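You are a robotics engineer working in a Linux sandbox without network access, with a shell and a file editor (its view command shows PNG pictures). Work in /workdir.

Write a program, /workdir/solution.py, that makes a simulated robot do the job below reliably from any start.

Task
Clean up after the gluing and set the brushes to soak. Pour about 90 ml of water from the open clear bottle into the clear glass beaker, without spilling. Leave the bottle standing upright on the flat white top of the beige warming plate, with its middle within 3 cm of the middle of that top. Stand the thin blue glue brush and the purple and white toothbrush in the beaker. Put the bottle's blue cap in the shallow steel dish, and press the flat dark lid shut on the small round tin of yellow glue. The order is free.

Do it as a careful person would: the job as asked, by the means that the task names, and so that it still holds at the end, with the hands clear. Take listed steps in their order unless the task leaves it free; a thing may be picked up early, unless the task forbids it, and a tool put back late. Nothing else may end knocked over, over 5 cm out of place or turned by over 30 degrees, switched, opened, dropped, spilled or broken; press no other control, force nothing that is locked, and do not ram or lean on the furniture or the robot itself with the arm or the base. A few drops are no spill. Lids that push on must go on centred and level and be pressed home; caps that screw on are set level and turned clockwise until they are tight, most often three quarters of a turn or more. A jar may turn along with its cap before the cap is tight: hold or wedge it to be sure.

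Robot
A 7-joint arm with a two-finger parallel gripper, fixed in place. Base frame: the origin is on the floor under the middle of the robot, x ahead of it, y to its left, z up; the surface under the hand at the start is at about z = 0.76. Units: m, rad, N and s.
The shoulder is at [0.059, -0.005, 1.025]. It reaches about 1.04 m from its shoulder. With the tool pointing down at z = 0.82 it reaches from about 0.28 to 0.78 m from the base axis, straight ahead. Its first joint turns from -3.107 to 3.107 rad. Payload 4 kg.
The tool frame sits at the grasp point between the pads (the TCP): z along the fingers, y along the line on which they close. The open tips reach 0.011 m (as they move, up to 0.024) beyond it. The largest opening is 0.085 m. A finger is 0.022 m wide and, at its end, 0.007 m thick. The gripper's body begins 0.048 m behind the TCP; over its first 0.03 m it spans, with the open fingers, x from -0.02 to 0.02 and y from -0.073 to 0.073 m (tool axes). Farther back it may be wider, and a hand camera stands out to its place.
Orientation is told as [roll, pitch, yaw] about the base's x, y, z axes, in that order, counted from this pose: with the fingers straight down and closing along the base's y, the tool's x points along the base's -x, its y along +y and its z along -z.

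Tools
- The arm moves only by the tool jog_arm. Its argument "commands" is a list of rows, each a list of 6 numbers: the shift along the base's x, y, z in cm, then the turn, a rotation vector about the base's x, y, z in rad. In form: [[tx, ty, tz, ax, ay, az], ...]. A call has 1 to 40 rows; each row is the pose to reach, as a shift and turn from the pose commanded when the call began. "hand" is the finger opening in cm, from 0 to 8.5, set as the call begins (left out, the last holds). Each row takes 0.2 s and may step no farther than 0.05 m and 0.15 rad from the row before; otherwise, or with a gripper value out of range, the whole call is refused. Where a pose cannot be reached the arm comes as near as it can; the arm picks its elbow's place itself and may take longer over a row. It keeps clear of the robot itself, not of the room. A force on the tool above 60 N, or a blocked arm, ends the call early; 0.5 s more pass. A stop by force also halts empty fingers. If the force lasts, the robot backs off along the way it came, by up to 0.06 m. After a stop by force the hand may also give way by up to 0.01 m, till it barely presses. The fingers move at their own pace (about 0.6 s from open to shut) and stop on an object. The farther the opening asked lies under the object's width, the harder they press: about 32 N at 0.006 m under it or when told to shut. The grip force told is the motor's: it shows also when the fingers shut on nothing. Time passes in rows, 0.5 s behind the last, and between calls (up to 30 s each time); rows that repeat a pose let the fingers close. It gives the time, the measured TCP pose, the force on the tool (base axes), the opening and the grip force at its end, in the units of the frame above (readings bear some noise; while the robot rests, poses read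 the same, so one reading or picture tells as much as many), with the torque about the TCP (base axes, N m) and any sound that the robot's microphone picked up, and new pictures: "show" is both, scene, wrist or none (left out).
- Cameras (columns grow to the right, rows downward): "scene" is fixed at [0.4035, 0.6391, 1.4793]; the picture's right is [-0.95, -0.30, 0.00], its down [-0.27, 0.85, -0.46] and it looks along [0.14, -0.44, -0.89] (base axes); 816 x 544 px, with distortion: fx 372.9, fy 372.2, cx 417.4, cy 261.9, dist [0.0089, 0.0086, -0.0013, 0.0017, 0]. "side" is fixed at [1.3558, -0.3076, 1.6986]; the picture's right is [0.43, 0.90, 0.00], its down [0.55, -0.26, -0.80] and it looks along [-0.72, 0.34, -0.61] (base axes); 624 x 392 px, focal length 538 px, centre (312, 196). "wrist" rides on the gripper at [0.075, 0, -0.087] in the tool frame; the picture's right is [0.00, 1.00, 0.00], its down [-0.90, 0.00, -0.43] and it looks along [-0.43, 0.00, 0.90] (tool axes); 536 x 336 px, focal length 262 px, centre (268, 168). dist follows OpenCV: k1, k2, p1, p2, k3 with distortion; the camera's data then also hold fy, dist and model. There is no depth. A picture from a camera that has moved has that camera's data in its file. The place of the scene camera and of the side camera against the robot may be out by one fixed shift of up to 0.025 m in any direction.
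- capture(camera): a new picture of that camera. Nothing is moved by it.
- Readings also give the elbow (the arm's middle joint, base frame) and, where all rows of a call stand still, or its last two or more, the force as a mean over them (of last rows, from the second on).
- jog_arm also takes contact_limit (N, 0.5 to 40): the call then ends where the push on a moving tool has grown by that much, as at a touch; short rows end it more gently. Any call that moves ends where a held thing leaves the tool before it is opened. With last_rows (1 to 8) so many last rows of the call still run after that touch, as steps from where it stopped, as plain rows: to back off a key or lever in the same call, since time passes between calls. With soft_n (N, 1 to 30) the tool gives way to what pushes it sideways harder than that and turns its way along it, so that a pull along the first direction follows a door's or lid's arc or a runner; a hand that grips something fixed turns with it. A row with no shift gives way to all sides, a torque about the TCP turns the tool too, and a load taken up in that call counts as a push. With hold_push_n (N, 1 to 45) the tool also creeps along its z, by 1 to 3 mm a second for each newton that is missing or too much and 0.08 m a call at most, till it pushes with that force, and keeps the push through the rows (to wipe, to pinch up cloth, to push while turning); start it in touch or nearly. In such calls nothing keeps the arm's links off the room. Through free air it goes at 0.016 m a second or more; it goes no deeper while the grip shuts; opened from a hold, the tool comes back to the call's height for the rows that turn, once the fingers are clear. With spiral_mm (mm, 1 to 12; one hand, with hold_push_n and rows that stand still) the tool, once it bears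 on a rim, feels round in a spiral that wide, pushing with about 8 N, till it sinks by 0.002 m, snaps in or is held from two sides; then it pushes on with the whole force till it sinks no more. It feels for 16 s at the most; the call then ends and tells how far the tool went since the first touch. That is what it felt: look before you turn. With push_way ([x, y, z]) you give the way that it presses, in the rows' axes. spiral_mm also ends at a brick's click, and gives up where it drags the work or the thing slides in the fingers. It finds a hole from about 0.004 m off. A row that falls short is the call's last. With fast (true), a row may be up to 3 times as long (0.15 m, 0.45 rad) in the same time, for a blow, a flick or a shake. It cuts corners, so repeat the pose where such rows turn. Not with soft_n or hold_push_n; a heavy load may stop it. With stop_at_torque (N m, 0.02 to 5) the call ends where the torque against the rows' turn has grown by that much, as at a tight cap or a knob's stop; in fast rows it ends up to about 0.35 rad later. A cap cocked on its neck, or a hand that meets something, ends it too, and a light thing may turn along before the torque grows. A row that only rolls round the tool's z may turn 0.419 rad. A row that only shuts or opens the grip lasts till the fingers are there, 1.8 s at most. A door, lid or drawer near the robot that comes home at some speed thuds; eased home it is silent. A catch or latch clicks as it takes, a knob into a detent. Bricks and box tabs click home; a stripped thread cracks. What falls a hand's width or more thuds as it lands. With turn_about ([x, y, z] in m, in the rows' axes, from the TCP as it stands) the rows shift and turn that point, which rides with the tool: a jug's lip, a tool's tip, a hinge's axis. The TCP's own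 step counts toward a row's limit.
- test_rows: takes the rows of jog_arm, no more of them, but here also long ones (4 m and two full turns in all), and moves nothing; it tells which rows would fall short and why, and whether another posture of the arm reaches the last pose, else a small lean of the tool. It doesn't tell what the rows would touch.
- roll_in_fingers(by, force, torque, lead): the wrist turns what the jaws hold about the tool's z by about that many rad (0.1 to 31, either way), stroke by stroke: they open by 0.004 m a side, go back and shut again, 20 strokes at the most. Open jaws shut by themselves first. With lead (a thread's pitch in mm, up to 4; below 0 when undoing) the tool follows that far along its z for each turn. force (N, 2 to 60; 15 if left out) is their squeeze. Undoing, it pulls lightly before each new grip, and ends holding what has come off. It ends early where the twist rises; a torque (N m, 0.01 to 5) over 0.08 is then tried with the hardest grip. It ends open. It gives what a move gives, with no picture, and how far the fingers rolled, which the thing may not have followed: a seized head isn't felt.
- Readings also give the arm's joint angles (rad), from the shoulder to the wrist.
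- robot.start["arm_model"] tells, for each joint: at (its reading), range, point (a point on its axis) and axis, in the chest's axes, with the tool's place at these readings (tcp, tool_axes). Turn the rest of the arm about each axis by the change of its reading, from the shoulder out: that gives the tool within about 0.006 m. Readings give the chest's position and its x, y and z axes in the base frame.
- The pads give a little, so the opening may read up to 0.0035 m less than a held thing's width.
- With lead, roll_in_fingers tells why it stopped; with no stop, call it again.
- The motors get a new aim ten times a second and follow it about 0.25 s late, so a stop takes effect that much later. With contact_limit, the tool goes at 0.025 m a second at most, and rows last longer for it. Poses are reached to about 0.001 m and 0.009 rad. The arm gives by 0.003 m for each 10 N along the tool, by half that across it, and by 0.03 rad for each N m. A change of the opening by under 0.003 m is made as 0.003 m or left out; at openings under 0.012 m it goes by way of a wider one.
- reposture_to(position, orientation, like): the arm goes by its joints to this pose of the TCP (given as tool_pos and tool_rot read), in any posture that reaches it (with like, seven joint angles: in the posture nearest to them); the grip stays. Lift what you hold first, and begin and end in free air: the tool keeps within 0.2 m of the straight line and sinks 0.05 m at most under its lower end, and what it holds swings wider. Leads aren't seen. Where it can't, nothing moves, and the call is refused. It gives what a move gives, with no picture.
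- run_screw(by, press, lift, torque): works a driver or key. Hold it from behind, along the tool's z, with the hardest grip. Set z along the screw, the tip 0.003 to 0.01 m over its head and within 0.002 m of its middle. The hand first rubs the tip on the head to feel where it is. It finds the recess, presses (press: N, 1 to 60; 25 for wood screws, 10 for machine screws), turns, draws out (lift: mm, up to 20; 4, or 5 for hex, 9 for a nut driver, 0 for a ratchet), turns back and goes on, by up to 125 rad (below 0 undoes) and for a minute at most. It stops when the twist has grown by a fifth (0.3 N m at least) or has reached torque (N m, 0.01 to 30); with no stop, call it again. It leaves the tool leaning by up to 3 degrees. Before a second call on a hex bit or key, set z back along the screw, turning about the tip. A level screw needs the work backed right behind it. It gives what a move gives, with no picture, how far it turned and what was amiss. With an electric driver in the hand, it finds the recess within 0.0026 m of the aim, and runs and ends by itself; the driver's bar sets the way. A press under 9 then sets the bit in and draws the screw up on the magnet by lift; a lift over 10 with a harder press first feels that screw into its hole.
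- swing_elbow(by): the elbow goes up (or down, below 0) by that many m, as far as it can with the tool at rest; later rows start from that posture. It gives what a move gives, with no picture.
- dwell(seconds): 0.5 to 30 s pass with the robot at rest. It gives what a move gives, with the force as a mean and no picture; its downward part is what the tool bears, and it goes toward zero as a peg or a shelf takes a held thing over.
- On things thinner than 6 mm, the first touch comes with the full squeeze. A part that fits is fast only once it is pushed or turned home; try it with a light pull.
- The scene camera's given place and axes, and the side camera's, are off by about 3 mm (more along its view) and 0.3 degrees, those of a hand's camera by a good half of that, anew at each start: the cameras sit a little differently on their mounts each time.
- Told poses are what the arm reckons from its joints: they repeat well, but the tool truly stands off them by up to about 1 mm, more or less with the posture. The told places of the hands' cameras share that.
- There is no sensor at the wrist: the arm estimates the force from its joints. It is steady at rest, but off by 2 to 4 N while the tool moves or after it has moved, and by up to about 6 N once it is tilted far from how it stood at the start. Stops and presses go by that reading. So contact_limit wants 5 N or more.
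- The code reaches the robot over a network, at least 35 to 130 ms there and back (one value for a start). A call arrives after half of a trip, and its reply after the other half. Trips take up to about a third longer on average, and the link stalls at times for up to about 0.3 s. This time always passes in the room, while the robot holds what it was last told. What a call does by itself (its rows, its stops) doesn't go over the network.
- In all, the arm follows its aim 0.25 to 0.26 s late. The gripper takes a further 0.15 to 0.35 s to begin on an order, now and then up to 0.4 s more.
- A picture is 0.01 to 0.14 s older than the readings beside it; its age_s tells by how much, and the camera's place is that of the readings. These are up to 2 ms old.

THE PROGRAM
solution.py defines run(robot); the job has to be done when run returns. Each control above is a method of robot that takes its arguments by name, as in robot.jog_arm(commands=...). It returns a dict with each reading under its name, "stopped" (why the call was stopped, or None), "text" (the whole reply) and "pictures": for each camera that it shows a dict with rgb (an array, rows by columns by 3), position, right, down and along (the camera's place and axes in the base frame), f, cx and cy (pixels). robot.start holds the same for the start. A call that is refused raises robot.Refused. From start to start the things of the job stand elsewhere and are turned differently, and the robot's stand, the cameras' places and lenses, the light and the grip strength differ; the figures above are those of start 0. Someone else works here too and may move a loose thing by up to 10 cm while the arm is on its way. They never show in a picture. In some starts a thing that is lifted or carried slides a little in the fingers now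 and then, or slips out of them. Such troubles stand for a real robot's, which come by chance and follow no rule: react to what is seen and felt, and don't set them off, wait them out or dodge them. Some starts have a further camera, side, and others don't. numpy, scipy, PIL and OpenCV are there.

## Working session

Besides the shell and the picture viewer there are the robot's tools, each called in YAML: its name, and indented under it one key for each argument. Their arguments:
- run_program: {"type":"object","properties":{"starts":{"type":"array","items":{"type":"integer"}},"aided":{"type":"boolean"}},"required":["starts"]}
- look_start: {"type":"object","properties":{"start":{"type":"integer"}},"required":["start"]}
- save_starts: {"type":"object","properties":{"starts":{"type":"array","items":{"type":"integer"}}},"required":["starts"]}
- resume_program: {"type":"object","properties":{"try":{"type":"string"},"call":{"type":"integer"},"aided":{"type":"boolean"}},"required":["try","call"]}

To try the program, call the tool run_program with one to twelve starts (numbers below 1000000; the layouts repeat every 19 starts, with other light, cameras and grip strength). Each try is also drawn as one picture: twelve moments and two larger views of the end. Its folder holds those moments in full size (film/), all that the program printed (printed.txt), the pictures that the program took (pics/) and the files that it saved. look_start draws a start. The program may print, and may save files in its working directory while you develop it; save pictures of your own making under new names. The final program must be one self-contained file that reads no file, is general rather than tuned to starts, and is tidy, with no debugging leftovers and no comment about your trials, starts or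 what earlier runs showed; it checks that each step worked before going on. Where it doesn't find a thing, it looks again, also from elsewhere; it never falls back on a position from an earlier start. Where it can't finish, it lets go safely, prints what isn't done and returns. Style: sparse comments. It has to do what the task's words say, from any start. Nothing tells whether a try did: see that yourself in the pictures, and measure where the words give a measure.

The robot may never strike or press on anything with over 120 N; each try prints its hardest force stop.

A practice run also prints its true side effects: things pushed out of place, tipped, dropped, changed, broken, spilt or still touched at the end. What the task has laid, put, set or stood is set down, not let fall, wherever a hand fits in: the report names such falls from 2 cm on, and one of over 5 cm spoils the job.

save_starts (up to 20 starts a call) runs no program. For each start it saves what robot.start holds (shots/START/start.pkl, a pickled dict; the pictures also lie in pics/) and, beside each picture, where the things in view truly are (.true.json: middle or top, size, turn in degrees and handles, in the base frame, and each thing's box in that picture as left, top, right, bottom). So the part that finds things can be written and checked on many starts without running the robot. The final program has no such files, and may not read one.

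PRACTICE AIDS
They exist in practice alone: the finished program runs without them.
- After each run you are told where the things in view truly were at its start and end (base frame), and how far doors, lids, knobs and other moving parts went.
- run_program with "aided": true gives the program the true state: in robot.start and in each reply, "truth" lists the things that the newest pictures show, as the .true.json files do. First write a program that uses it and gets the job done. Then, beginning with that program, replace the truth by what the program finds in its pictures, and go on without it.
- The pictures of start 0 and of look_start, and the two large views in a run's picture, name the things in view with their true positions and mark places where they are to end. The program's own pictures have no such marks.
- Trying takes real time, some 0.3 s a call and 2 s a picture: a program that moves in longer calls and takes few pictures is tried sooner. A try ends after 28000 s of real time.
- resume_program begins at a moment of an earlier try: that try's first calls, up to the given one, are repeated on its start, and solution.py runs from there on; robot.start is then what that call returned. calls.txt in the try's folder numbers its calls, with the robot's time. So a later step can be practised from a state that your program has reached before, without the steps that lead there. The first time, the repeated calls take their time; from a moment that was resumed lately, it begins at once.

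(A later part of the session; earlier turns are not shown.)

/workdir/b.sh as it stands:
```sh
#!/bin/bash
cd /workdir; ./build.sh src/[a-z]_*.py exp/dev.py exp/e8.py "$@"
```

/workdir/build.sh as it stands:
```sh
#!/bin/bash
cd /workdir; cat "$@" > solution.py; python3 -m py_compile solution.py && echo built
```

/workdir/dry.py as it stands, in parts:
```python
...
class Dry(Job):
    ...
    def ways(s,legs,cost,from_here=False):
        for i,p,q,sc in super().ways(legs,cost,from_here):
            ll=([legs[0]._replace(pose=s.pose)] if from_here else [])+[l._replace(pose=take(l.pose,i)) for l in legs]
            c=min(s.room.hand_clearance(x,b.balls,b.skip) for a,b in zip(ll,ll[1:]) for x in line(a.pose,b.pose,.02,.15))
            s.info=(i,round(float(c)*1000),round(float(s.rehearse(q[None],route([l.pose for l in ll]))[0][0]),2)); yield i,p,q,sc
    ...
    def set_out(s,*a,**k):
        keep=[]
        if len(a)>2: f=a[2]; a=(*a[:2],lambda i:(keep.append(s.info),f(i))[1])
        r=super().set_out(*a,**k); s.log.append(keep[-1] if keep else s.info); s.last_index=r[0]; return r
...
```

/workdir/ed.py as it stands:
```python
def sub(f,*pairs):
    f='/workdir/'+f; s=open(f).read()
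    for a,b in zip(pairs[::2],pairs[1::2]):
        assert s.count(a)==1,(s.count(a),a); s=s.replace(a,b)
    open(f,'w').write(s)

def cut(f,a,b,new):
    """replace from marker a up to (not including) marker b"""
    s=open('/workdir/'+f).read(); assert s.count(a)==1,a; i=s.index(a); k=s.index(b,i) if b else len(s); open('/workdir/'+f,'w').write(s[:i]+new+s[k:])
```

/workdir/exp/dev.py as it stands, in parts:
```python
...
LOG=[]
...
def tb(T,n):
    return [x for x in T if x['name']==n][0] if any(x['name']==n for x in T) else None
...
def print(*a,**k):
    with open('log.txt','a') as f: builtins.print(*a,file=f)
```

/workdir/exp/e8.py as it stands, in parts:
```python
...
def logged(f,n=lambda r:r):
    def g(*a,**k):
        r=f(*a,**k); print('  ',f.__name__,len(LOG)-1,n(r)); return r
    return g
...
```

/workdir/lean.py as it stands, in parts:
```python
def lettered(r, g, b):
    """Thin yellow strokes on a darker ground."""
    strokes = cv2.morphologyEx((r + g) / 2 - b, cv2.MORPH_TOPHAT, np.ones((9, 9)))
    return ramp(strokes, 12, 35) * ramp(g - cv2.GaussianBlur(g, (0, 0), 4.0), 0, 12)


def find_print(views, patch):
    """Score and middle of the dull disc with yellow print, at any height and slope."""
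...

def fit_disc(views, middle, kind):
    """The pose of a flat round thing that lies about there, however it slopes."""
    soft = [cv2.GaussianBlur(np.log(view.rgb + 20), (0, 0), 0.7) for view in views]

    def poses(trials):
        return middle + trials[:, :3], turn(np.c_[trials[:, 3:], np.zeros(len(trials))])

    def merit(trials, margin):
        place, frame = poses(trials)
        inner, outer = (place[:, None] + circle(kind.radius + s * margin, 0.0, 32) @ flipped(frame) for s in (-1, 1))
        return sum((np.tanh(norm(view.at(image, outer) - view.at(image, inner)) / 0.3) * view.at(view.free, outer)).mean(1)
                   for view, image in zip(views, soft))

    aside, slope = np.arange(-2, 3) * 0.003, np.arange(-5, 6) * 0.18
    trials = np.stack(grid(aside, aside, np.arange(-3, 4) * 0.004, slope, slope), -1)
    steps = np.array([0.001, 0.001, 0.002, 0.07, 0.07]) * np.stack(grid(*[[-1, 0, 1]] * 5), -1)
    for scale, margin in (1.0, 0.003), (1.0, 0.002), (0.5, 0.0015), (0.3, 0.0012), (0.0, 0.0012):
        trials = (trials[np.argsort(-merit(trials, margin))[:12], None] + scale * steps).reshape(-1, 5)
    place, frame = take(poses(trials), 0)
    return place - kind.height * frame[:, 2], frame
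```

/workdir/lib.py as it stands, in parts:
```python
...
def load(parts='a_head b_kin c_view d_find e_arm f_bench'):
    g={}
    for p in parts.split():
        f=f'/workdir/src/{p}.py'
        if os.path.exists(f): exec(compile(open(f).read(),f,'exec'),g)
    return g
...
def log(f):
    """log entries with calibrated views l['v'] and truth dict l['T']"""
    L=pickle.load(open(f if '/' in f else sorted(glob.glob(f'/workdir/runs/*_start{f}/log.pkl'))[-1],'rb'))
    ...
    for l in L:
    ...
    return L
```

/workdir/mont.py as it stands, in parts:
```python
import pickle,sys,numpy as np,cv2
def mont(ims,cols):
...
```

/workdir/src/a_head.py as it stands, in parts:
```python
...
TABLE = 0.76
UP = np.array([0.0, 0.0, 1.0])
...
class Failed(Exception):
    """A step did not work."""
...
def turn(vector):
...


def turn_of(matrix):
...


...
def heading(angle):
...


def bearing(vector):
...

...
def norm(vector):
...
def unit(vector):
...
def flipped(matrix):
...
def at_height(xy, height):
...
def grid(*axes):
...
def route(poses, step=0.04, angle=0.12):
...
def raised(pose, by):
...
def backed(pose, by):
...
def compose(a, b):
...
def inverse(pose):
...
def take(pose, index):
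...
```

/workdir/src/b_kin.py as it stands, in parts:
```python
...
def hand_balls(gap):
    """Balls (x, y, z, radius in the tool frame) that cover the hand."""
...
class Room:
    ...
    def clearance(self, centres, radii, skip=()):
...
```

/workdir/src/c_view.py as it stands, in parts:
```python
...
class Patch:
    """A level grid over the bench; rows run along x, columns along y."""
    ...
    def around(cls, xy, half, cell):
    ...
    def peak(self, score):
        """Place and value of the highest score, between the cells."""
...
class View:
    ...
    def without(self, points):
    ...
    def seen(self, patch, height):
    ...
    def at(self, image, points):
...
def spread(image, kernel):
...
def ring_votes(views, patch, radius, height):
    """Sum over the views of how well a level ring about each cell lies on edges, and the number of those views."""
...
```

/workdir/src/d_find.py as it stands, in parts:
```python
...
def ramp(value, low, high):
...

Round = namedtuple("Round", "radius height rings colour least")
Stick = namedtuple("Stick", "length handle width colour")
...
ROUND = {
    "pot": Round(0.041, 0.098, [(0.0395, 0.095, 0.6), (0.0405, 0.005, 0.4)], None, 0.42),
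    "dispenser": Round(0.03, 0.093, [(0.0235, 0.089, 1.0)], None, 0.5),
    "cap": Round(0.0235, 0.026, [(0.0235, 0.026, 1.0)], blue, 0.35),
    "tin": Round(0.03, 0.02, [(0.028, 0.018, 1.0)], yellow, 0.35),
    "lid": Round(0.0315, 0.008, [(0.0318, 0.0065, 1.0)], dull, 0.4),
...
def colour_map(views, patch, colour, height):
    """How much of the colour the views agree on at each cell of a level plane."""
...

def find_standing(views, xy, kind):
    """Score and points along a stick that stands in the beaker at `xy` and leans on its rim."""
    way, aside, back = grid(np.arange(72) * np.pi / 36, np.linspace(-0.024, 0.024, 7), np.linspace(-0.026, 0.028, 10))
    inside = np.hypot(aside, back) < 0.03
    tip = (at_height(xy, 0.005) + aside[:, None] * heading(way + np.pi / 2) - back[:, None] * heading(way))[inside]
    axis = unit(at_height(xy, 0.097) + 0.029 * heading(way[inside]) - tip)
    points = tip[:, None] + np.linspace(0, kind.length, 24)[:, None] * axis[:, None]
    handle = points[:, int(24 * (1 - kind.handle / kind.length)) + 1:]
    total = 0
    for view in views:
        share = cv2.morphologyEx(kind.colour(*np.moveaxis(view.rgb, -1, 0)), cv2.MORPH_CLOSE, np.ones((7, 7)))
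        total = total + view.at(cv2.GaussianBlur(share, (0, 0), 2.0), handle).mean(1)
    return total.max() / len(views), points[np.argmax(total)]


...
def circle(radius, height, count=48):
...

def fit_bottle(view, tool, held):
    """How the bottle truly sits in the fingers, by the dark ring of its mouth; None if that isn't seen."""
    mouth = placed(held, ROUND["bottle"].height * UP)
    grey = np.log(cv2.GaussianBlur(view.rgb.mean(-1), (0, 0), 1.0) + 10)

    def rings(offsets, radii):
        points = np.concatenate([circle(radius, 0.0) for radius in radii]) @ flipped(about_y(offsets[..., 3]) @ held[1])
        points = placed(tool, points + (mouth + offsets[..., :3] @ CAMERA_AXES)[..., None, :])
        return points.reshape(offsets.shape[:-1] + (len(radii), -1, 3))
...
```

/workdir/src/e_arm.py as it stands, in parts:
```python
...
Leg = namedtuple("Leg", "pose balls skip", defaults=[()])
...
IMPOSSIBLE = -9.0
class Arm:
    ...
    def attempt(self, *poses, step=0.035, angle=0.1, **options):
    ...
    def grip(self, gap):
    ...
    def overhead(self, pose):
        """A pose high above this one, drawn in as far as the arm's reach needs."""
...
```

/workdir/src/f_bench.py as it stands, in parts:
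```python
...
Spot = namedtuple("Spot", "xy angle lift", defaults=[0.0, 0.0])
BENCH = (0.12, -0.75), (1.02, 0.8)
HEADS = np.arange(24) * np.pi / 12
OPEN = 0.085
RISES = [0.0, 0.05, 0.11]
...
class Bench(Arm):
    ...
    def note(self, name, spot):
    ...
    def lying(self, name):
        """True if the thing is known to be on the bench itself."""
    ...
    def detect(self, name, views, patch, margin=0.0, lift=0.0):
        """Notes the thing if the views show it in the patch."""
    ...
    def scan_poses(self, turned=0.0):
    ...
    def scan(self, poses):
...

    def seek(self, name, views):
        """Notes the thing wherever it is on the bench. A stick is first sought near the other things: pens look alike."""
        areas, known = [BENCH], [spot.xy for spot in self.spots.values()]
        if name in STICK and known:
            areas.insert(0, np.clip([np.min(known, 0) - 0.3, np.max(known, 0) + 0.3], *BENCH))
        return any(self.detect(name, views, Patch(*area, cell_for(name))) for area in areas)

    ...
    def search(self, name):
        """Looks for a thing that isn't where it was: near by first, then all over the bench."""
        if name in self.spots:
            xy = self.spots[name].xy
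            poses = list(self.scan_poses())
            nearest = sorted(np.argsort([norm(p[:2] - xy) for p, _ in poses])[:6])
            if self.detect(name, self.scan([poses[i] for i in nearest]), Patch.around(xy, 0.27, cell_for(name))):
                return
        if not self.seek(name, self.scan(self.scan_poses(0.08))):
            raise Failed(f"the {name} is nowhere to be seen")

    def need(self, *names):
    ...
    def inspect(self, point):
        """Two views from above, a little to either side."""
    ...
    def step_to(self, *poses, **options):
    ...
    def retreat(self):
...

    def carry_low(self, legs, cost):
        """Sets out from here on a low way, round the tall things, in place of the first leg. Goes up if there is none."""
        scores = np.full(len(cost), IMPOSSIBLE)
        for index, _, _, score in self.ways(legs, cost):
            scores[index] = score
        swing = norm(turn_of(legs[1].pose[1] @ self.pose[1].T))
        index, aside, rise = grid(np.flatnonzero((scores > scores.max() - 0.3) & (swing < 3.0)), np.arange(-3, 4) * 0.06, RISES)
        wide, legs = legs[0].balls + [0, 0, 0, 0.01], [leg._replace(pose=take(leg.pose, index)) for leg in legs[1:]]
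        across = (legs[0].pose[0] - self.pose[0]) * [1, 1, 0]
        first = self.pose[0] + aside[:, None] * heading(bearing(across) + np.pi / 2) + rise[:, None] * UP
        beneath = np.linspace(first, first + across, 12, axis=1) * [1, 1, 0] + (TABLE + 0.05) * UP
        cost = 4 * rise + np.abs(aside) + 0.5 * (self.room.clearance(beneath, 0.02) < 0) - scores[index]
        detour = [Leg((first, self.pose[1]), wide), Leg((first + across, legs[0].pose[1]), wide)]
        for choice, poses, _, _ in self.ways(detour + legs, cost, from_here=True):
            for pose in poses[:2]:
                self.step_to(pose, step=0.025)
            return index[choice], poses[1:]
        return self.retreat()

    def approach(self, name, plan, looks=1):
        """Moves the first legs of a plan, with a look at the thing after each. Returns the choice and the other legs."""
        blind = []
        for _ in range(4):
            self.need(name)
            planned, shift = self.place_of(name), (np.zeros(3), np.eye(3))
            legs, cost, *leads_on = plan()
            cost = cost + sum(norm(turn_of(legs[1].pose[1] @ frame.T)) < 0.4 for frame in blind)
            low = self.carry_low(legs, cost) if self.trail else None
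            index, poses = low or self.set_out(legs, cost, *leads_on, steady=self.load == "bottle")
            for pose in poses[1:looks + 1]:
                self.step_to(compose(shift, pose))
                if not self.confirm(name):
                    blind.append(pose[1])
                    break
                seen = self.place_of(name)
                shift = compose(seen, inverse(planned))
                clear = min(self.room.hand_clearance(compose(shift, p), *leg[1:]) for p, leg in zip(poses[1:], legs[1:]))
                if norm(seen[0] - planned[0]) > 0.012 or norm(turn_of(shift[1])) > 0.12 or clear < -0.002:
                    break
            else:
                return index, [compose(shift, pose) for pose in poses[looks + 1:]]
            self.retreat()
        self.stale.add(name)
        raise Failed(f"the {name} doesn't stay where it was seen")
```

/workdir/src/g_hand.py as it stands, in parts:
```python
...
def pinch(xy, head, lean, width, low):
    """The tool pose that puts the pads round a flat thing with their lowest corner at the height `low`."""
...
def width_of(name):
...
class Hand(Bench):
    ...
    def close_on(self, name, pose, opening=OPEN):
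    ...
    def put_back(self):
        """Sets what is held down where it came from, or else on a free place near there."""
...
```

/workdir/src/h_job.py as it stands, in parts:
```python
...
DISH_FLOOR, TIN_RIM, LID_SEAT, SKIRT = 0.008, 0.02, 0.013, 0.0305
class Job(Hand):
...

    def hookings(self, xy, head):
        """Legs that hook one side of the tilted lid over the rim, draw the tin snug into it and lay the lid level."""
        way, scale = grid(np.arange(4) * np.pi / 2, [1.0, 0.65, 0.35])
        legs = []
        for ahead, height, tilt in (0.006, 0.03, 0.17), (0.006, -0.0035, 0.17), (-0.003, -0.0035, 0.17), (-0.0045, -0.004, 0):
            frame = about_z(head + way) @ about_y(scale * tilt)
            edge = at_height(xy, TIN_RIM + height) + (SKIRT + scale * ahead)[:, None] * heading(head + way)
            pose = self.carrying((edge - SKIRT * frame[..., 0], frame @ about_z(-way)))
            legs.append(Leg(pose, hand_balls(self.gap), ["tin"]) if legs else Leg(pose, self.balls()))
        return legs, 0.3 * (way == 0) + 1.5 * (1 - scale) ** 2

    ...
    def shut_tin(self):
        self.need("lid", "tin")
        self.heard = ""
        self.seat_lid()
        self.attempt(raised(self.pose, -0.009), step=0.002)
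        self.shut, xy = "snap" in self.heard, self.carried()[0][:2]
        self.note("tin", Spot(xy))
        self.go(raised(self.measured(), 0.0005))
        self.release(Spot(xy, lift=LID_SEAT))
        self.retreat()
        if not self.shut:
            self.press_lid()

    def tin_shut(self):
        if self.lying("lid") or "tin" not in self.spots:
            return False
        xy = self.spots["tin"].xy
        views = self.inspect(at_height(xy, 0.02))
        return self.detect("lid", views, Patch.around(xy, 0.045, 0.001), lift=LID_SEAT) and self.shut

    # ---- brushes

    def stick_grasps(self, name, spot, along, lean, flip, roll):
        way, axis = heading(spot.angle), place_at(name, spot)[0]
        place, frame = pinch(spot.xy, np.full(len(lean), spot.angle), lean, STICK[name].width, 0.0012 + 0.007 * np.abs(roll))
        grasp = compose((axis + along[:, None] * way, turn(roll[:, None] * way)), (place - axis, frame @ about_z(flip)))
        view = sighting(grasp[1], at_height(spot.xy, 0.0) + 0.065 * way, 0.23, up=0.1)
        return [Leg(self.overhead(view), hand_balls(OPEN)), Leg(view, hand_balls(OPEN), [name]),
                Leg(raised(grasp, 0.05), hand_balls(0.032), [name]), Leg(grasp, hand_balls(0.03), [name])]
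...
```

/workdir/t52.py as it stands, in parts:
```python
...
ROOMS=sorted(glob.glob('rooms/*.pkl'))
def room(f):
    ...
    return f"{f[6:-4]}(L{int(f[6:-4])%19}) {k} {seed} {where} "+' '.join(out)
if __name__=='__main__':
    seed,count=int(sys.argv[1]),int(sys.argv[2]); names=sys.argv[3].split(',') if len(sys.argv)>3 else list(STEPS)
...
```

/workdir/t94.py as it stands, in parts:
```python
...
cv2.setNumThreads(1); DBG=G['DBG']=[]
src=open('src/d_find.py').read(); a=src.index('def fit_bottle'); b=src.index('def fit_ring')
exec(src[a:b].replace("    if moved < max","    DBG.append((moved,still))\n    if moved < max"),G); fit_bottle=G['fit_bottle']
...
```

```bash
cd /workdir && python3 - <<'E'
s=open('lean.py').read()
i=s.index("def fit_disc")
s=s[:i]+'''def fit_disc(views, middle, kind):
    """The pose of a flat round thing that lies about there, by its outline and by how the views agree on its face."""
    soft = [cv2.GaussianBlur(np.log(view.rgb + 20), (0, 0), 0.7) for view in views]
    face = np.concatenate([circle(radius * kind.radius, 0.0, 20) for radius in (0.3, 0.5, 0.7)])
    rim = circle(1.0, 0.0, 32)

    def poses(trials):
        return middle + trials[:, :3], turn(np.c_[trials[:, 3:], np.zeros(len(trials))])

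    def merit(trials, margin):
        place, frame = poses(trials)
        inner, outer, inside = (place[:, None] + points @ flipped(frame)
                                for points in ((kind.radius - margin) * rim, (kind.radius + margin) * rim, face))
        edges = prints = 0
        for view, image in zip(views, soft):
            edges += (np.tanh(norm(view.at(image, outer) - view.at(image, inner)) / 0.3) * view.at(view.free, outer)).mean(1)
            grey = view.at(image, inside)[..., 1]
            prints += unit(grey - grey.mean(1, keepdims=True)) * view.at(view.free, inside).min(1, keepdims=True)
        return edges + W * norm(prints)

    aside, slope = np.arange(-2, 3) * 0.003, np.arange(-5, 6) * 0.18
    trials = np.stack(grid(aside, aside, np.arange(-3, 4) * 0.004, slope, slope), -1)
    steps = np.array([0.001, 0.001, 0.002, 0.07, 0.07]) * np.stack(grid(*[[-1, 0, 1]] * 5), -1)
    for scale, margin in (1.0, 0.003), (1.0, 0.002), (0.5, 0.0015), (0.3, 0.0012), (0.0, 0.0012):
        trials = (trials[np.argsort(-merit(trials, margin))[:12], None] + scale * steps).reshape(-1, 5)
    place, frame = take(poses(trials), 0)
    return place - kind.height * frame[:, 2], frame
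import os
W=float(os.environ.get('W',1))
'''
open('lean.py','w').write(s)
E
W=1 python3 t105.py;  W=3 python3 t105.py
```

```text
76000 41 err [ 4.6  2.7 -1.3] tilt 65 dir 39 err [ 0.1  2.1 -2. ] tilt 32 dir -91 3.0
76001 8 err [-2.6 -0.   1. ] tilt 8 dir 104 err [-2.5 -0.4 -1.4] tilt 4 dir 65 2.9
76002 37 err [-0.4  0.1 -0.2] tilt 36 dir 90 err [-0.6 -0.2  0.4] tilt 36 dir 90 3.0
76003 4 err [-1.2  0.2  0. ] tilt 4 dir -160 err [-0.9  0.3 -0.4] tilt 3 dir 166 2.9
76004 22 err [-0.3 -2.6  0.3] tilt 20 dir -138 err [ 0.2 -1.3 -0.8] tilt 16 dir -136 3.0
76005 18 err [-0.7 -0.9  1.6] tilt 19 dir -180 err [-0.4 -0.1  2.6] tilt 19 dir 169 3.0
76007 41 err [1.3 2.  1. ] tilt 41 dir -59 err [ 1.6  1.7 -0. ] tilt 41 dir -58 3.0
76008 47 err [-1.   1.3  1.3] tilt 47 dir 76 err [-1.2  1.   0.9] tilt 47 dir 76 3.0
76000 41 err [ 4.6  2.7 -1.3] tilt 65 dir 39 err [ 0.5  1.8 -1. ] tilt 33 dir -89 3.3
76001 8 err [-6.5 -1.6  1.1] tilt 13 dir 49 err [-2.5 -0.5 -1. ] tilt 4 dir 79 3.1
76002 37 err [-0.4  0.2  0.4] tilt 36 dir 90 err [-0.9 -0.2 -0.2] tilt 36 dir 90 3.0
76003 4 err [-1.2  0.2  0. ] tilt 4 dir -167 err [-0.9  0.2 -0.4] tilt 3 dir -159 3.1
76004 22 err [-0.3 -2.9  0.3] tilt 21 dir -137 err [ 0.  -1.3 -0.2] tilt 18 dir -140 3.0
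76005 18 err [-0.7 -1.1  2.2] tilt 17 dir -180 err [-0.4 -0.2  2.6] tilt 19 dir 174 2.8
76007 41 err [1.3 1.9 1. ] tilt 41 dir -59 err [ 1.6  1.7 -0. ] tilt 41 dir -58 3.1
76008 47 err [-1.1  1.3  1.9] tilt 47 dir 75 err [-1.2  1.1  0.8] tilt 45 dir 76 2.8
```

```bash
cd /workdir && PYTHONPATH=. python3 - <<'E'
from ed import sub,cut
sub('src/d_find.py','''Round = namedtuple(''','''def lettered(r, g, b):
    """Thin strokes that are yellower and lighter than their ground."""
    strokes = cv2.morphologyEx((r + g) / 2 - b, cv2.MORPH_TOPHAT, np.ones((9, 9)))
    return ramp(strokes, 12, 35) * ramp(g - cv2.GaussianBlur(g, (0, 0), 4.0), 0, 12)


Round = namedtuple(''',
'''def find_standing(''','''def find_lid(views, patch):
    """Score and middle of the dull disc with yellow print, at any height and slope."""
    disc, found = np.ones((int(0.036 / patch.cell),) * 2, np.float32), []
    for height in np.arange(0.008, 0.05, 0.008):
        total, count = ring_votes(views, patch, 0.029, height)
        ink, ground = (spread(colour_map(views, patch, colour, height), disc / disc.size) for colour in (lettered, dull))
        xy, score = patch.peak(total / (count + 0.7) * ramp(ink, 0.03, 0.13) * ramp(ground, 0.55, 0.72))
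        found.append((score, at_height(xy, height)))
    return max(found, key=lambda f: f[0])


def find_standing(''',
'''def fit_bottle(''','''def fit_disc(views, middle, kind):
    """The pose of a flat round thing whose top lies about there, however it slopes."""
    images = [cv2.GaussianBlur(np.log(view.rgb + 20), (0, 0), 0.7) for view in views]

    def poses(trials):
        return middle + trials[:, :3], turn(np.c_[trials[:, 3:], np.zeros(len(trials))])

    def merit(trials, margin):
        place, frame = poses(trials)
        inner, outer = (place[:, None] + circle(kind.radius + s * margin, 0.0, 32) @ flipped(frame) for s in (-1, 1))
        return sum((np.tanh(norm(view.at(image, outer) - view.at(image, inner)) / 0.3) * view.at(view.free, outer)).mean(1)
                   for view, image in zip(views, images))

    aside, slope = np.arange(-2, 3) * 0.003, np.arange(-5, 6) * 0.18
    trials = np.stack(grid(aside, aside, np.arange(-3, 4) * 0.004, slope, slope), -1)
    steps = np.array([0.001, 0.001, 0.002, 0.07, 0.07]) * np.stack(grid(*[[-1, 0, 1]] * 5), -1)
    for scale, margin in (1.0, 0.003), (1.0, 0.002), (0.5, 0.0015), (0.3, 0.0012):
        trials = (trials[np.argsort(-merit(trials, margin))[:12], None] + scale * steps).reshape(-1, 5)
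    place, frame = take(poses(trials), np.argmax(merit(trials, 0.0012)))
    return place - kind.height * frame[:, 2], frame


def fit_bottle(''')
sub('src/f_bench.py','''    def seek(self''','''    def scan_near(self, xy):
        poses = list(self.scan_poses())
        return self.scan([poses[i] for i in sorted(np.argsort([norm(p[:2] - xy) for p, _ in poses])[:6])])

    def seek(self''',
'''            poses = list(self.scan_poses())
            nearest = sorted(np.argsort([norm(p[:2] - xy) for p, _ in poses])[:6])
            if self.detect(name, self.scan([poses[i] for i in nearest]), Patch''','''            if self.detect(name, self.scan_near(xy), Patch''')
sub('src/h_job.py','''    def hookings(''','''    def locate_lid(self):
        """The pose of the lid, which may have come to rest on something; None if its print isn't seen."""
        views = self.scan_near(self.spots["lid"].xy) if "lid" in self.spots else self.scan(self.scan_poses())
        score, middle = find_lid(views, Patch(*BENCH, 0.003))
        return fit_disc(views + self.inspect(middle), middle, ROUND["lid"]) if score > 0.22 else None

    def lay_flat(self, place):
        """Takes the lid off what it leans on and lays it on the bench."""
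        head, lean = grid(HEADS, [0.0, 0.2, 0.4, 0.6])
        grips = raised(pinch((0, 0), head, lean, width_of("lid"), -0.001), -TABLE)
        grasps = compose(place, grips)
        hover = backed(grasps, 0.06)
        legs = [Leg(pose, hand_balls(OPEN), ["lid"]) for pose in (self.overhead(hover), hover, backed(grasps, 0.01))]
        self.grip(OPEN)
        index, (_, hover, _) = self.set_out(legs, 0.3 * lean + 5 * np.abs(grasps[1][:, 2, 1]))
        self.step_to(hover)
        self.close_on("lid", take(grasps, index))
        self.held = inverse(take(grips, index))
        self.retreat()
        self.put_back()

    def retrieve_lid(self):
        place = self.locate_lid()
        if place:
            self.note("lid", Spot(place[0][:2]))
            if place[0][2] > TABLE + 0.004:
                self.stale.add("lid")
                self.lay_flat(place)

    def hookings(''',
'''        self.need("lid", "tin")
''','''        if not self.lying("lid"):
            self.retrieve_lid()
        self.need("lid", "tin")
''')
cut('src/h_job.py','    def tin_shut(','    # ---- brushes','''    def tin_shut(self):
        if not self.shut:
            return False
        xy = self.spots["tin"].xy
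        if not self.detect("lid", self.inspect(at_height(xy, 0.02)), Patch.around(xy, 0.045, 0.001), lift=LID_SEAT):
            place = self.locate_lid()
            if place is None:
                raise Failed("the shut tin is nowhere to be seen")
            self.shut = abs(place[0][2] - TABLE - LID_SEAT) < 0.004 and place[1][2, 2] > 0.98
            if self.shut:
                self.note("tin", Spot(place[0][:2]))
                self.note("lid", Spot(place[0][:2], lift=LID_SEAT))
        return self.shut

''')
E
cat > t106.py <<'E'
from lib import *
import lib
G=lib.load(); globals().update({k:v for k,v in G.items() if not k.startswith('__')})
for f in sorted(glob.glob('runs/01[47]_*/log.pkl')+glob.glob('runs/02[012]_*/log.pkl'))[int(sys.argv[1])::2]:
    L=log(f); c=[l['T']['lid']['centre'] for l in L[:20] if 'lid' in l['T']][0]
    V=[L[i]['v'] for i in np.argsort([norm(l['pose'][0][:2]-c[:2]) for l in L[:20]])[:6]]
    s,p=find_lid(V,Patch(*BENCH,.003)); hid=[v.without(c+np.r_[circle(.04,-.02),circle(.04,.02)]) for v in V]; s2,p2=find_lid(hid,Patch(*BENCH,.003))
    pl,R=fit_disc(V,p,ROUND['lid']); out=f"{f[5:-8]} {s:.2f} next {s2:.2f} err {(1000*(pl+.004*R[:,2]-c)).round(1)} tilt {np.degrees(np.arccos(R[2,2])):.0f}"
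    print(out,flush=True)
E
(python3 t106.py 0 > a.txt & python3 t106.py 1 > b.txt; wait); cat a.txt b.txt | sort -k2 | awk '{$1=substr($1,10); print}'
```

```text
119 0.56 next 0.11 err [ 1.4 -0.4 0.6] tilt 2
62006 0.58 next 0.06 err [0.2 1.2 0.6] tilt 1
63006 0.68 next 0.13 err [-0.4 -0.7 1. ] tilt 3
63002 0.69 next 0.06 err [-0.3 -0.3 0. ] tilt 0
120 0.71 next 0.07 err [ 0.4 -0.4 -1.4] tilt 2
61002 0.72 next 0.03 err [-0.1 -0.1 1. ] tilt 0
62008 0.72 next 0.04 err [ 0.6 -1. 0. ] tilt 1
62001 0.72 next 0.04 err [1.6 0.4 0. ] tilt 1
61006 0.72 next 0.05 err [-0.6 0.1 -1. ] tilt 2
115 0.72 next 0.05 err [-0.7 -2.6 1.4] tilt 3
61006 0.72 next 0.07 err [-0.4 0.6 -1.6] tilt 4
63003 0.72 next 0.07 err [0.4 0.3 0. ] tilt 2
62000 0.72 next 0.11 err [-0.8 -1.7 1.6] tilt 1
60001 0.73 next 0.02 err [ 0.1 -0.4 0.6] tilt 1
61002 0.73 next 0.03 err [-0.3 -0.3 1. ] tilt 1
118 0.73 next 0.04 err [ 0.8 -1. -1. ] tilt 2
61001 0.73 next 0.04 err [ 1.3 0.8 -2. ] tilt 2
62001 0.73 next 0.04 err [1.6 0.1 0. ] tilt 2
50006 0.73 next 0.06 err [-0.8 0.1 1. ] tilt 0
50011 0.73 next 0.09 err [-0.1 0.6 2.6] tilt 2
117 0.73 next 0.11 err [-0.3 0.1 0.6] tilt 1
61005 0.73 next 0.12 err [ 0.2 -0.5 0. ] tilt 1
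63000 0.73 next 0.14 err [ 0.8 -0.4 -1. ] tilt 1
61003 0.74 next 0.01 err [-0.3 0. 1.6] tilt 1
50000 0.74 next 0.03 err [ 0.2 -2.5 0. ] tilt 1
62004 0.74 next 0.03 err [-0.3 0.7 -0.6] tilt 1
63005 0.74 next 0.03 err [-1.4 -0.3 0. ] tilt 0
63008 0.74 next 0.04 err [ 1. -1.1 -0.4] tilt 1
60009 0.74 next 0.04 err [-0.3 1. 0. ] tilt 2
62007 0.74 next 0.05 err [ 0.3 -0.5 0. ] tilt 2
62003 0.74 next 0.05 err [-0. -0.8 0. ] tilt 1
63001 0.74 next 0.06 err [-0.7 -0.1 0. ] tilt 1
61007 0.74 next 0.06 err [-0.9 0.2 -0.6] tilt 2
61000 0.74 next 0.07 err [ 0.6 -2.4 1. ] tilt 1
50010 0.74 next 0.13 err [ 1. -0.4 1. ] tilt 2
62009 0.75 next 0.00 err [-0.3 -0.3 0.6] tilt 2
50002 0.75 next 0.02 err [-0.5 -0.8 1. ] tilt 1
50001 0.75 next 0.03 err [ 0.9 -0.9 0. ] tilt 2
50009 0.75 next 0.03 err [-0.9 -0.1 0. ] tilt 1
50005 0.75 next 0.07 err [-1.3 -0.5 0.4] tilt 3
63007 0.75 next 0.10 err [-0.2 -0.3 0. ] tilt 1
63009 0.75 next 0.10 err [-1.4 -1. 1. ] tilt 1
50004 0.75 next 0.15 err [0.4 2.5 0. ] tilt 1
62009 0.76 next 0.00 err [-0.4 -0.4 0. ] tilt 1
61008 0.76 next 0.03 err [-2.2 -0.1 2. ] tilt 2
62005 0.76 next 0.04 err [-0.5 -0.5 1. ] tilt 2
121 0.76 next 0.04 err [-2.4 0.1 0.6] tilt 2
50007 0.76 next 0.05 err [ 0.9 -0.2 0.4] tilt 1
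61004 0.76 next 0.10 err [ 0.5 -0.7 -0.6] tilt 1
62002 0.76 next 0.12 err [ 0.3 -1.7 1.4] tilt 0
61009 0.76 next 0.12 err [-0.4 -0.6 0. ] tilt 1
114 0.76 next 0.12 err [-2.1 0.3 -1. ] tilt 3
116 0.76 next 0.13 err [-0.7 -1.2 -0.6] tilt 2
50003 0.77 next 0.07 err [-1.3 -1.8 2. ] tilt 2
50008 0.77 next 0.10 err [0.1 1.6 0. ] tilt 1
63004 0.77 next 0.11 err [-0.7 1.2 0. ] tilt 2
```

```bash
cd /workdir && cat > t107.py <<'E'
exec(open('t52.py').read().split("if __name__")[0])
import time
def td(s,pose):
    s.step_to(raised(pose,.014),step=.02); s.attempt(pose,step=.002)
Dry.touch_down=td
follow=Dry.follow
def fo(s,poses,**o):
    if s.load: s.path+=[p for p,_ in route([s.pose]+list(poses),.005,1)]
    return follow(s,poses,**o)
Dry.follow=fo
rep=Dry.reposture
def rp(s,pose,q):
    if s.load: s.path+=[p for p,_ in route([s.pose,pose],.005,1)]
    return rep(s,pose,q)
Dry.reposture=rp
seen=set(); tot=np.zeros(6)
for f in ROOMS:
    n=int(f[6:-4])%19
    if n in seen: continue
    seen.add(n); j=room(f); j.note('bottle',Spot(j.plate,0,.074)); out=[]; row=[]
    for fn,tg in (j.stow_cap,'dish'),(j.shut_tin,'tin'):
        j.path=[]; t=time.time(); fn(); P=np.array(j.path); d=np.r_[0,norm(np.diff(P[:,:2],axis=0))]
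        low=j.room.clearance((P*[1,1,0]+[0,0,TABLE+.01])[:,None],.03,[tg,'cap' if tg=='dish' else 'lid'])<0
        tall=j.room.clearance((P*[1,1,0]+[0,0,TABLE+.07])[:,None],.025,[tg])<0
        row+=[d[low].sum(),d[tall].sum(),P[:,2].max()-TABLE]
        out.append(f"way {d.sum():.2f} over {d[low].sum():.2f} tall {d[tall].sum():.2f} top {P[:,2].max()-TABLE:.2f} {time.time()-t:.0f}s")
    tot+=row; print(n,' | '.join(out),flush=True)
print((tot/len(seen)).round(3))
E
./build.sh src/[a-z]_*.py; head -5 fake.py; python3 t107.py
```

```text
built
"""Offline dry run: a kinematic stand-in for the robot; the things are where the scan says."""
import sys,pickle,glob,json,traceback,time,numpy as np
src=''.join(open(f).read() for f in sorted(glob.glob('/workdir/src/[a-z]_*.py')))
exec(compile(src,'all','exec'))
START=pickle.load(open('/workdir/shots/0/start.pkl','rb'))
0 way 0.21 over 0.00 tall 0.00 top 0.17 5s | way 0.52 over 0.26 tall 0.00 top 0.08 5s
1 way 0.26 over 0.03 tall 0.00 top 0.17 5s | way 0.52 over 0.39 tall 0.00 top 0.13 4s
2 way 0.17 over 0.00 tall 0.00 top 0.18 4s | way 0.46 over 0.04 tall 0.00 top 0.13 5s
3 way 0.19 over 0.00 tall 0.00 top 0.17 5s | way 0.40 over 0.27 tall 0.00 top 0.13 4s
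4 way 0.29 over 0.00 tall 0.00 top 0.17 5s | way 0.42 over 0.00 tall 0.00 top 0.13 5s
5 way 0.20 over 0.00 tall 0.00 top 0.17 5s | way 0.67 over 0.48 tall 0.14 top 0.16 3s
6 way 0.23 over 0.00 tall 0.00 top 0.17 5s | way 0.47 over 0.24 tall 0.00 top 0.19 4s
7 way 0.16 over 0.00 tall 0.00 top 0.18 5s | way 0.37 over 0.10 tall 0.00 top 0.19 6s
8 way 0.17 over 0.00 tall 0.00 top 0.18 5s | way 0.75 over 0.20 tall 0.00 top 0.13 5s
9 way 0.28 over 0.00 tall 0.00 top 0.18 5s | way 0.38 over 0.26 tall 0.00 top 0.10 5s
10 way 0.20 over 0.00 tall 0.00 top 0.17 6s | way 0.52 over 0.26 tall 0.00 top 0.09 6s
11 way 0.20 over 0.00 tall 0.00 top 0.17 5s | way 0.61 over 0.26 tall 0.00 top 0.08 6s
12 way 0.19 over 0.00 tall 0.00 top 0.18 5s | way 0.56 over 0.28 tall 0.00 top 0.09 3s
13 way 0.20 over 0.00 tall 0.00 top 0.17 5s | way 0.56 over 0.27 tall 0.00 top 0.09 5s
14 way 0.19 over 0.00 tall 0.00 top 0.17 5s | way 0.75 over 0.10 tall 0.00 top 0.13 5s
15 way 0.20 over 0.00 tall 0.00 top 0.17 5s | way 0.47 over 0.12 tall 0.00 top 0.13 5s
16 way 0.19 over 0.00 tall 0.00 top 0.17 5s | way 0.50 over 0.06 tall 0.00 top 0.13 5s
17 way 0.16 over 0.00 tall 0.00 top 0.18 5s | way 0.44 over 0.24 tall 0.00 top 0.09 4s
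18 way 0.22 over 0.00 tall 0.00 top 0.17 5s | way 0.48 over 0.16 tall 0.01 top 0.13 4s
[0.002 0.    0.176 0.21  0.008 0.125]
```

```bash
cd /workdir && PYTHONPATH=. python3 - <<'E'
from ed import sub,cut
cut('src/f_bench.py','    def carry_low(','    def approach(','''    def carry_low(self, legs, cost):
        """Sets out on a low way, over the free bench where it can, in place of the first leg. Goes up if there is none."""
        scores = np.full(len(cost), IMPOSSIBLE)
        for index, _, _, score in self.ways(legs, cost):
            scores[index] = score
        swing = norm(turn_of(legs[1].pose[1] @ self.pose[1].T))
        index, ahead, aside, rise = grid(np.flatnonzero((scores > scores.max() - 0.3) & (swing < 3.0)), [0.0, 0.35],
                                         np.arange(-4, 5) * 0.045, RISES)
        wide, legs = legs[0].balls + [0, 0, 0, 0.01], [leg._replace(pose=take(leg.pose, index)) for leg in legs[1:]]
        across = (legs[0].pose[0] - self.pose[0]) * [1, 1, 0]
        second = self.pose[0] + across + aside[:, None] * heading(bearing(across) + np.pi / 2) + rise[:, None] * UP
        first = second - (1 - ahead[:, None]) * across
        cost = 4 * rise - scores[index]
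        for a, b in (self.pose[0], first), (first, second), (second, legs[0].pose[0]):
            beneath = np.linspace(a, b, 12, axis=1)[:, :, None] * [1, 1, 0] + TABLE * UP
            low, tall = ((self.room.clearance(beneath + height * UP, 0.03) < 0).mean(1) for height in (0.01, 0.07))
            cost = cost + norm(b - a) * (0.7 + 2 * low + 6 * tall)
        detour = [Leg((first, self.pose[1]), wide), Leg((second, legs[0].pose[1]), wide)]
        for choice, poses, _, _ in self.ways(detour + legs, cost, from_here=True):
            for pose in poses[:2]:
                self.step_to(pose, step=0.025)
            return index[choice], poses[1:]
        return self.retreat()

''')
E
python3 t107.py
```

```text
0 way 0.26 over 0.00 tall 0.00 top 0.17 8s | way 0.59 over 0.00 tall 0.00 top 0.13 6s
1 way 0.26 over 0.00 tall 0.00 top 0.17 8s | way 0.55 over 0.00 tall 0.00 top 0.13 5s
2 way 0.13 over 0.00 tall 0.00 top 0.18 7s | way 0.42 over 0.00 tall 0.00 top 0.13 6s
3 way 0.12 over 0.00 tall 0.00 top 0.17 7s | way 0.42 over 0.23 tall 0.00 top 0.13 5s
4 way 0.24 over 0.00 tall 0.00 top 0.17 7s | way 0.40 over 0.00 tall 0.00 top 0.13 7s
5 way 0.21 over 0.00 tall 0.00 top 0.17 8s | way 0.31 over 0.07 tall 0.05 top 0.13 3s
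6 way 0.25 over 0.00 tall 0.00 top 0.17 8s | way 0.62 over 0.00 tall 0.00 top 0.13 4s
7 way 0.20 over 0.01 tall 0.00 top 0.18 7s | way 0.66 over 0.12 tall 0.00 top 0.08 7s
8 way 0.14 over 0.00 tall 0.00 top 0.18 7s | way 0.68 over 0.13 tall 0.00 top 0.08 7s
9 way 0.26 over 0.00 tall 0.00 top 0.18 7s | way 0.44 over 0.00 tall 0.00 top 0.14 6s
10 way 0.26 over 0.00 tall 0.00 top 0.17 8s | way 0.48 over 0.27 tall 0.00 top 0.09 7s
11 way 0.23 over 0.00 tall 0.00 top 0.17 8s | way 0.48 over 0.10 tall 0.00 top 0.13 7s
12 way 0.14 over 0.00 tall 0.00 top 0.18 7s | way 0.50 over 0.24 tall 0.00 top 0.09 3s
13 way 0.23 over 0.00 tall 0.00 top 0.17 7s | way 0.50 over 0.01 tall 0.00 top 0.13 6s
14 way 0.26 over 0.04 tall 0.00 top 0.17 7s | way 0.68 over 0.00 tall 0.00 top 0.09 6s
15 way 0.18 over 0.00 tall 0.00 top 0.17 7s | way 0.44 over 0.06 tall 0.00 top 0.13 5s
16 way 0.23 over 0.00 tall 0.00 top 0.17 7s | way 0.46 over 0.00 tall 0.00 top 0.13 5s
17 way 0.12 over 0.00 tall 0.00 top 0.18 7s | way 0.41 over 0.23 tall 0.00 top 0.09 4s
18 way 0.26 over 0.00 tall 0.00 top 0.17 7s | way 0.50 over 0.13 tall 0.00 top 0.13 4s
[0.002 0.    0.176 0.084 0.003 0.118]
```

```bash
cd /workdir && cat >> exp/r_lean.py <<'E'
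def AFTER(self): pass
def STEPS(self,s): return {k:v for k,v in s.items() if 'tin' in k}
find_lid=logged(find_lid,lambda r:(round(r[0],2),r[1].round(3)))
def _d(r):
    t=[x for x in (tb(l['truth'] or [],'glue tin lid') for l in LOG[-2:]) if x]
    return ('lift',round(1000*(r[0][2]-TABLE),1),'tilt',round(np.degrees(np.arccos(r[1][2,2]))),t and (t[0].get('tilt'),(1000*(r[0]+.004*r[1][:,2]-t[0]['centre'])).round(1)))
fit_disc=logged(fit_disc,_d)
E
./b.sh exp/r_lean.py
```

```text
built
```

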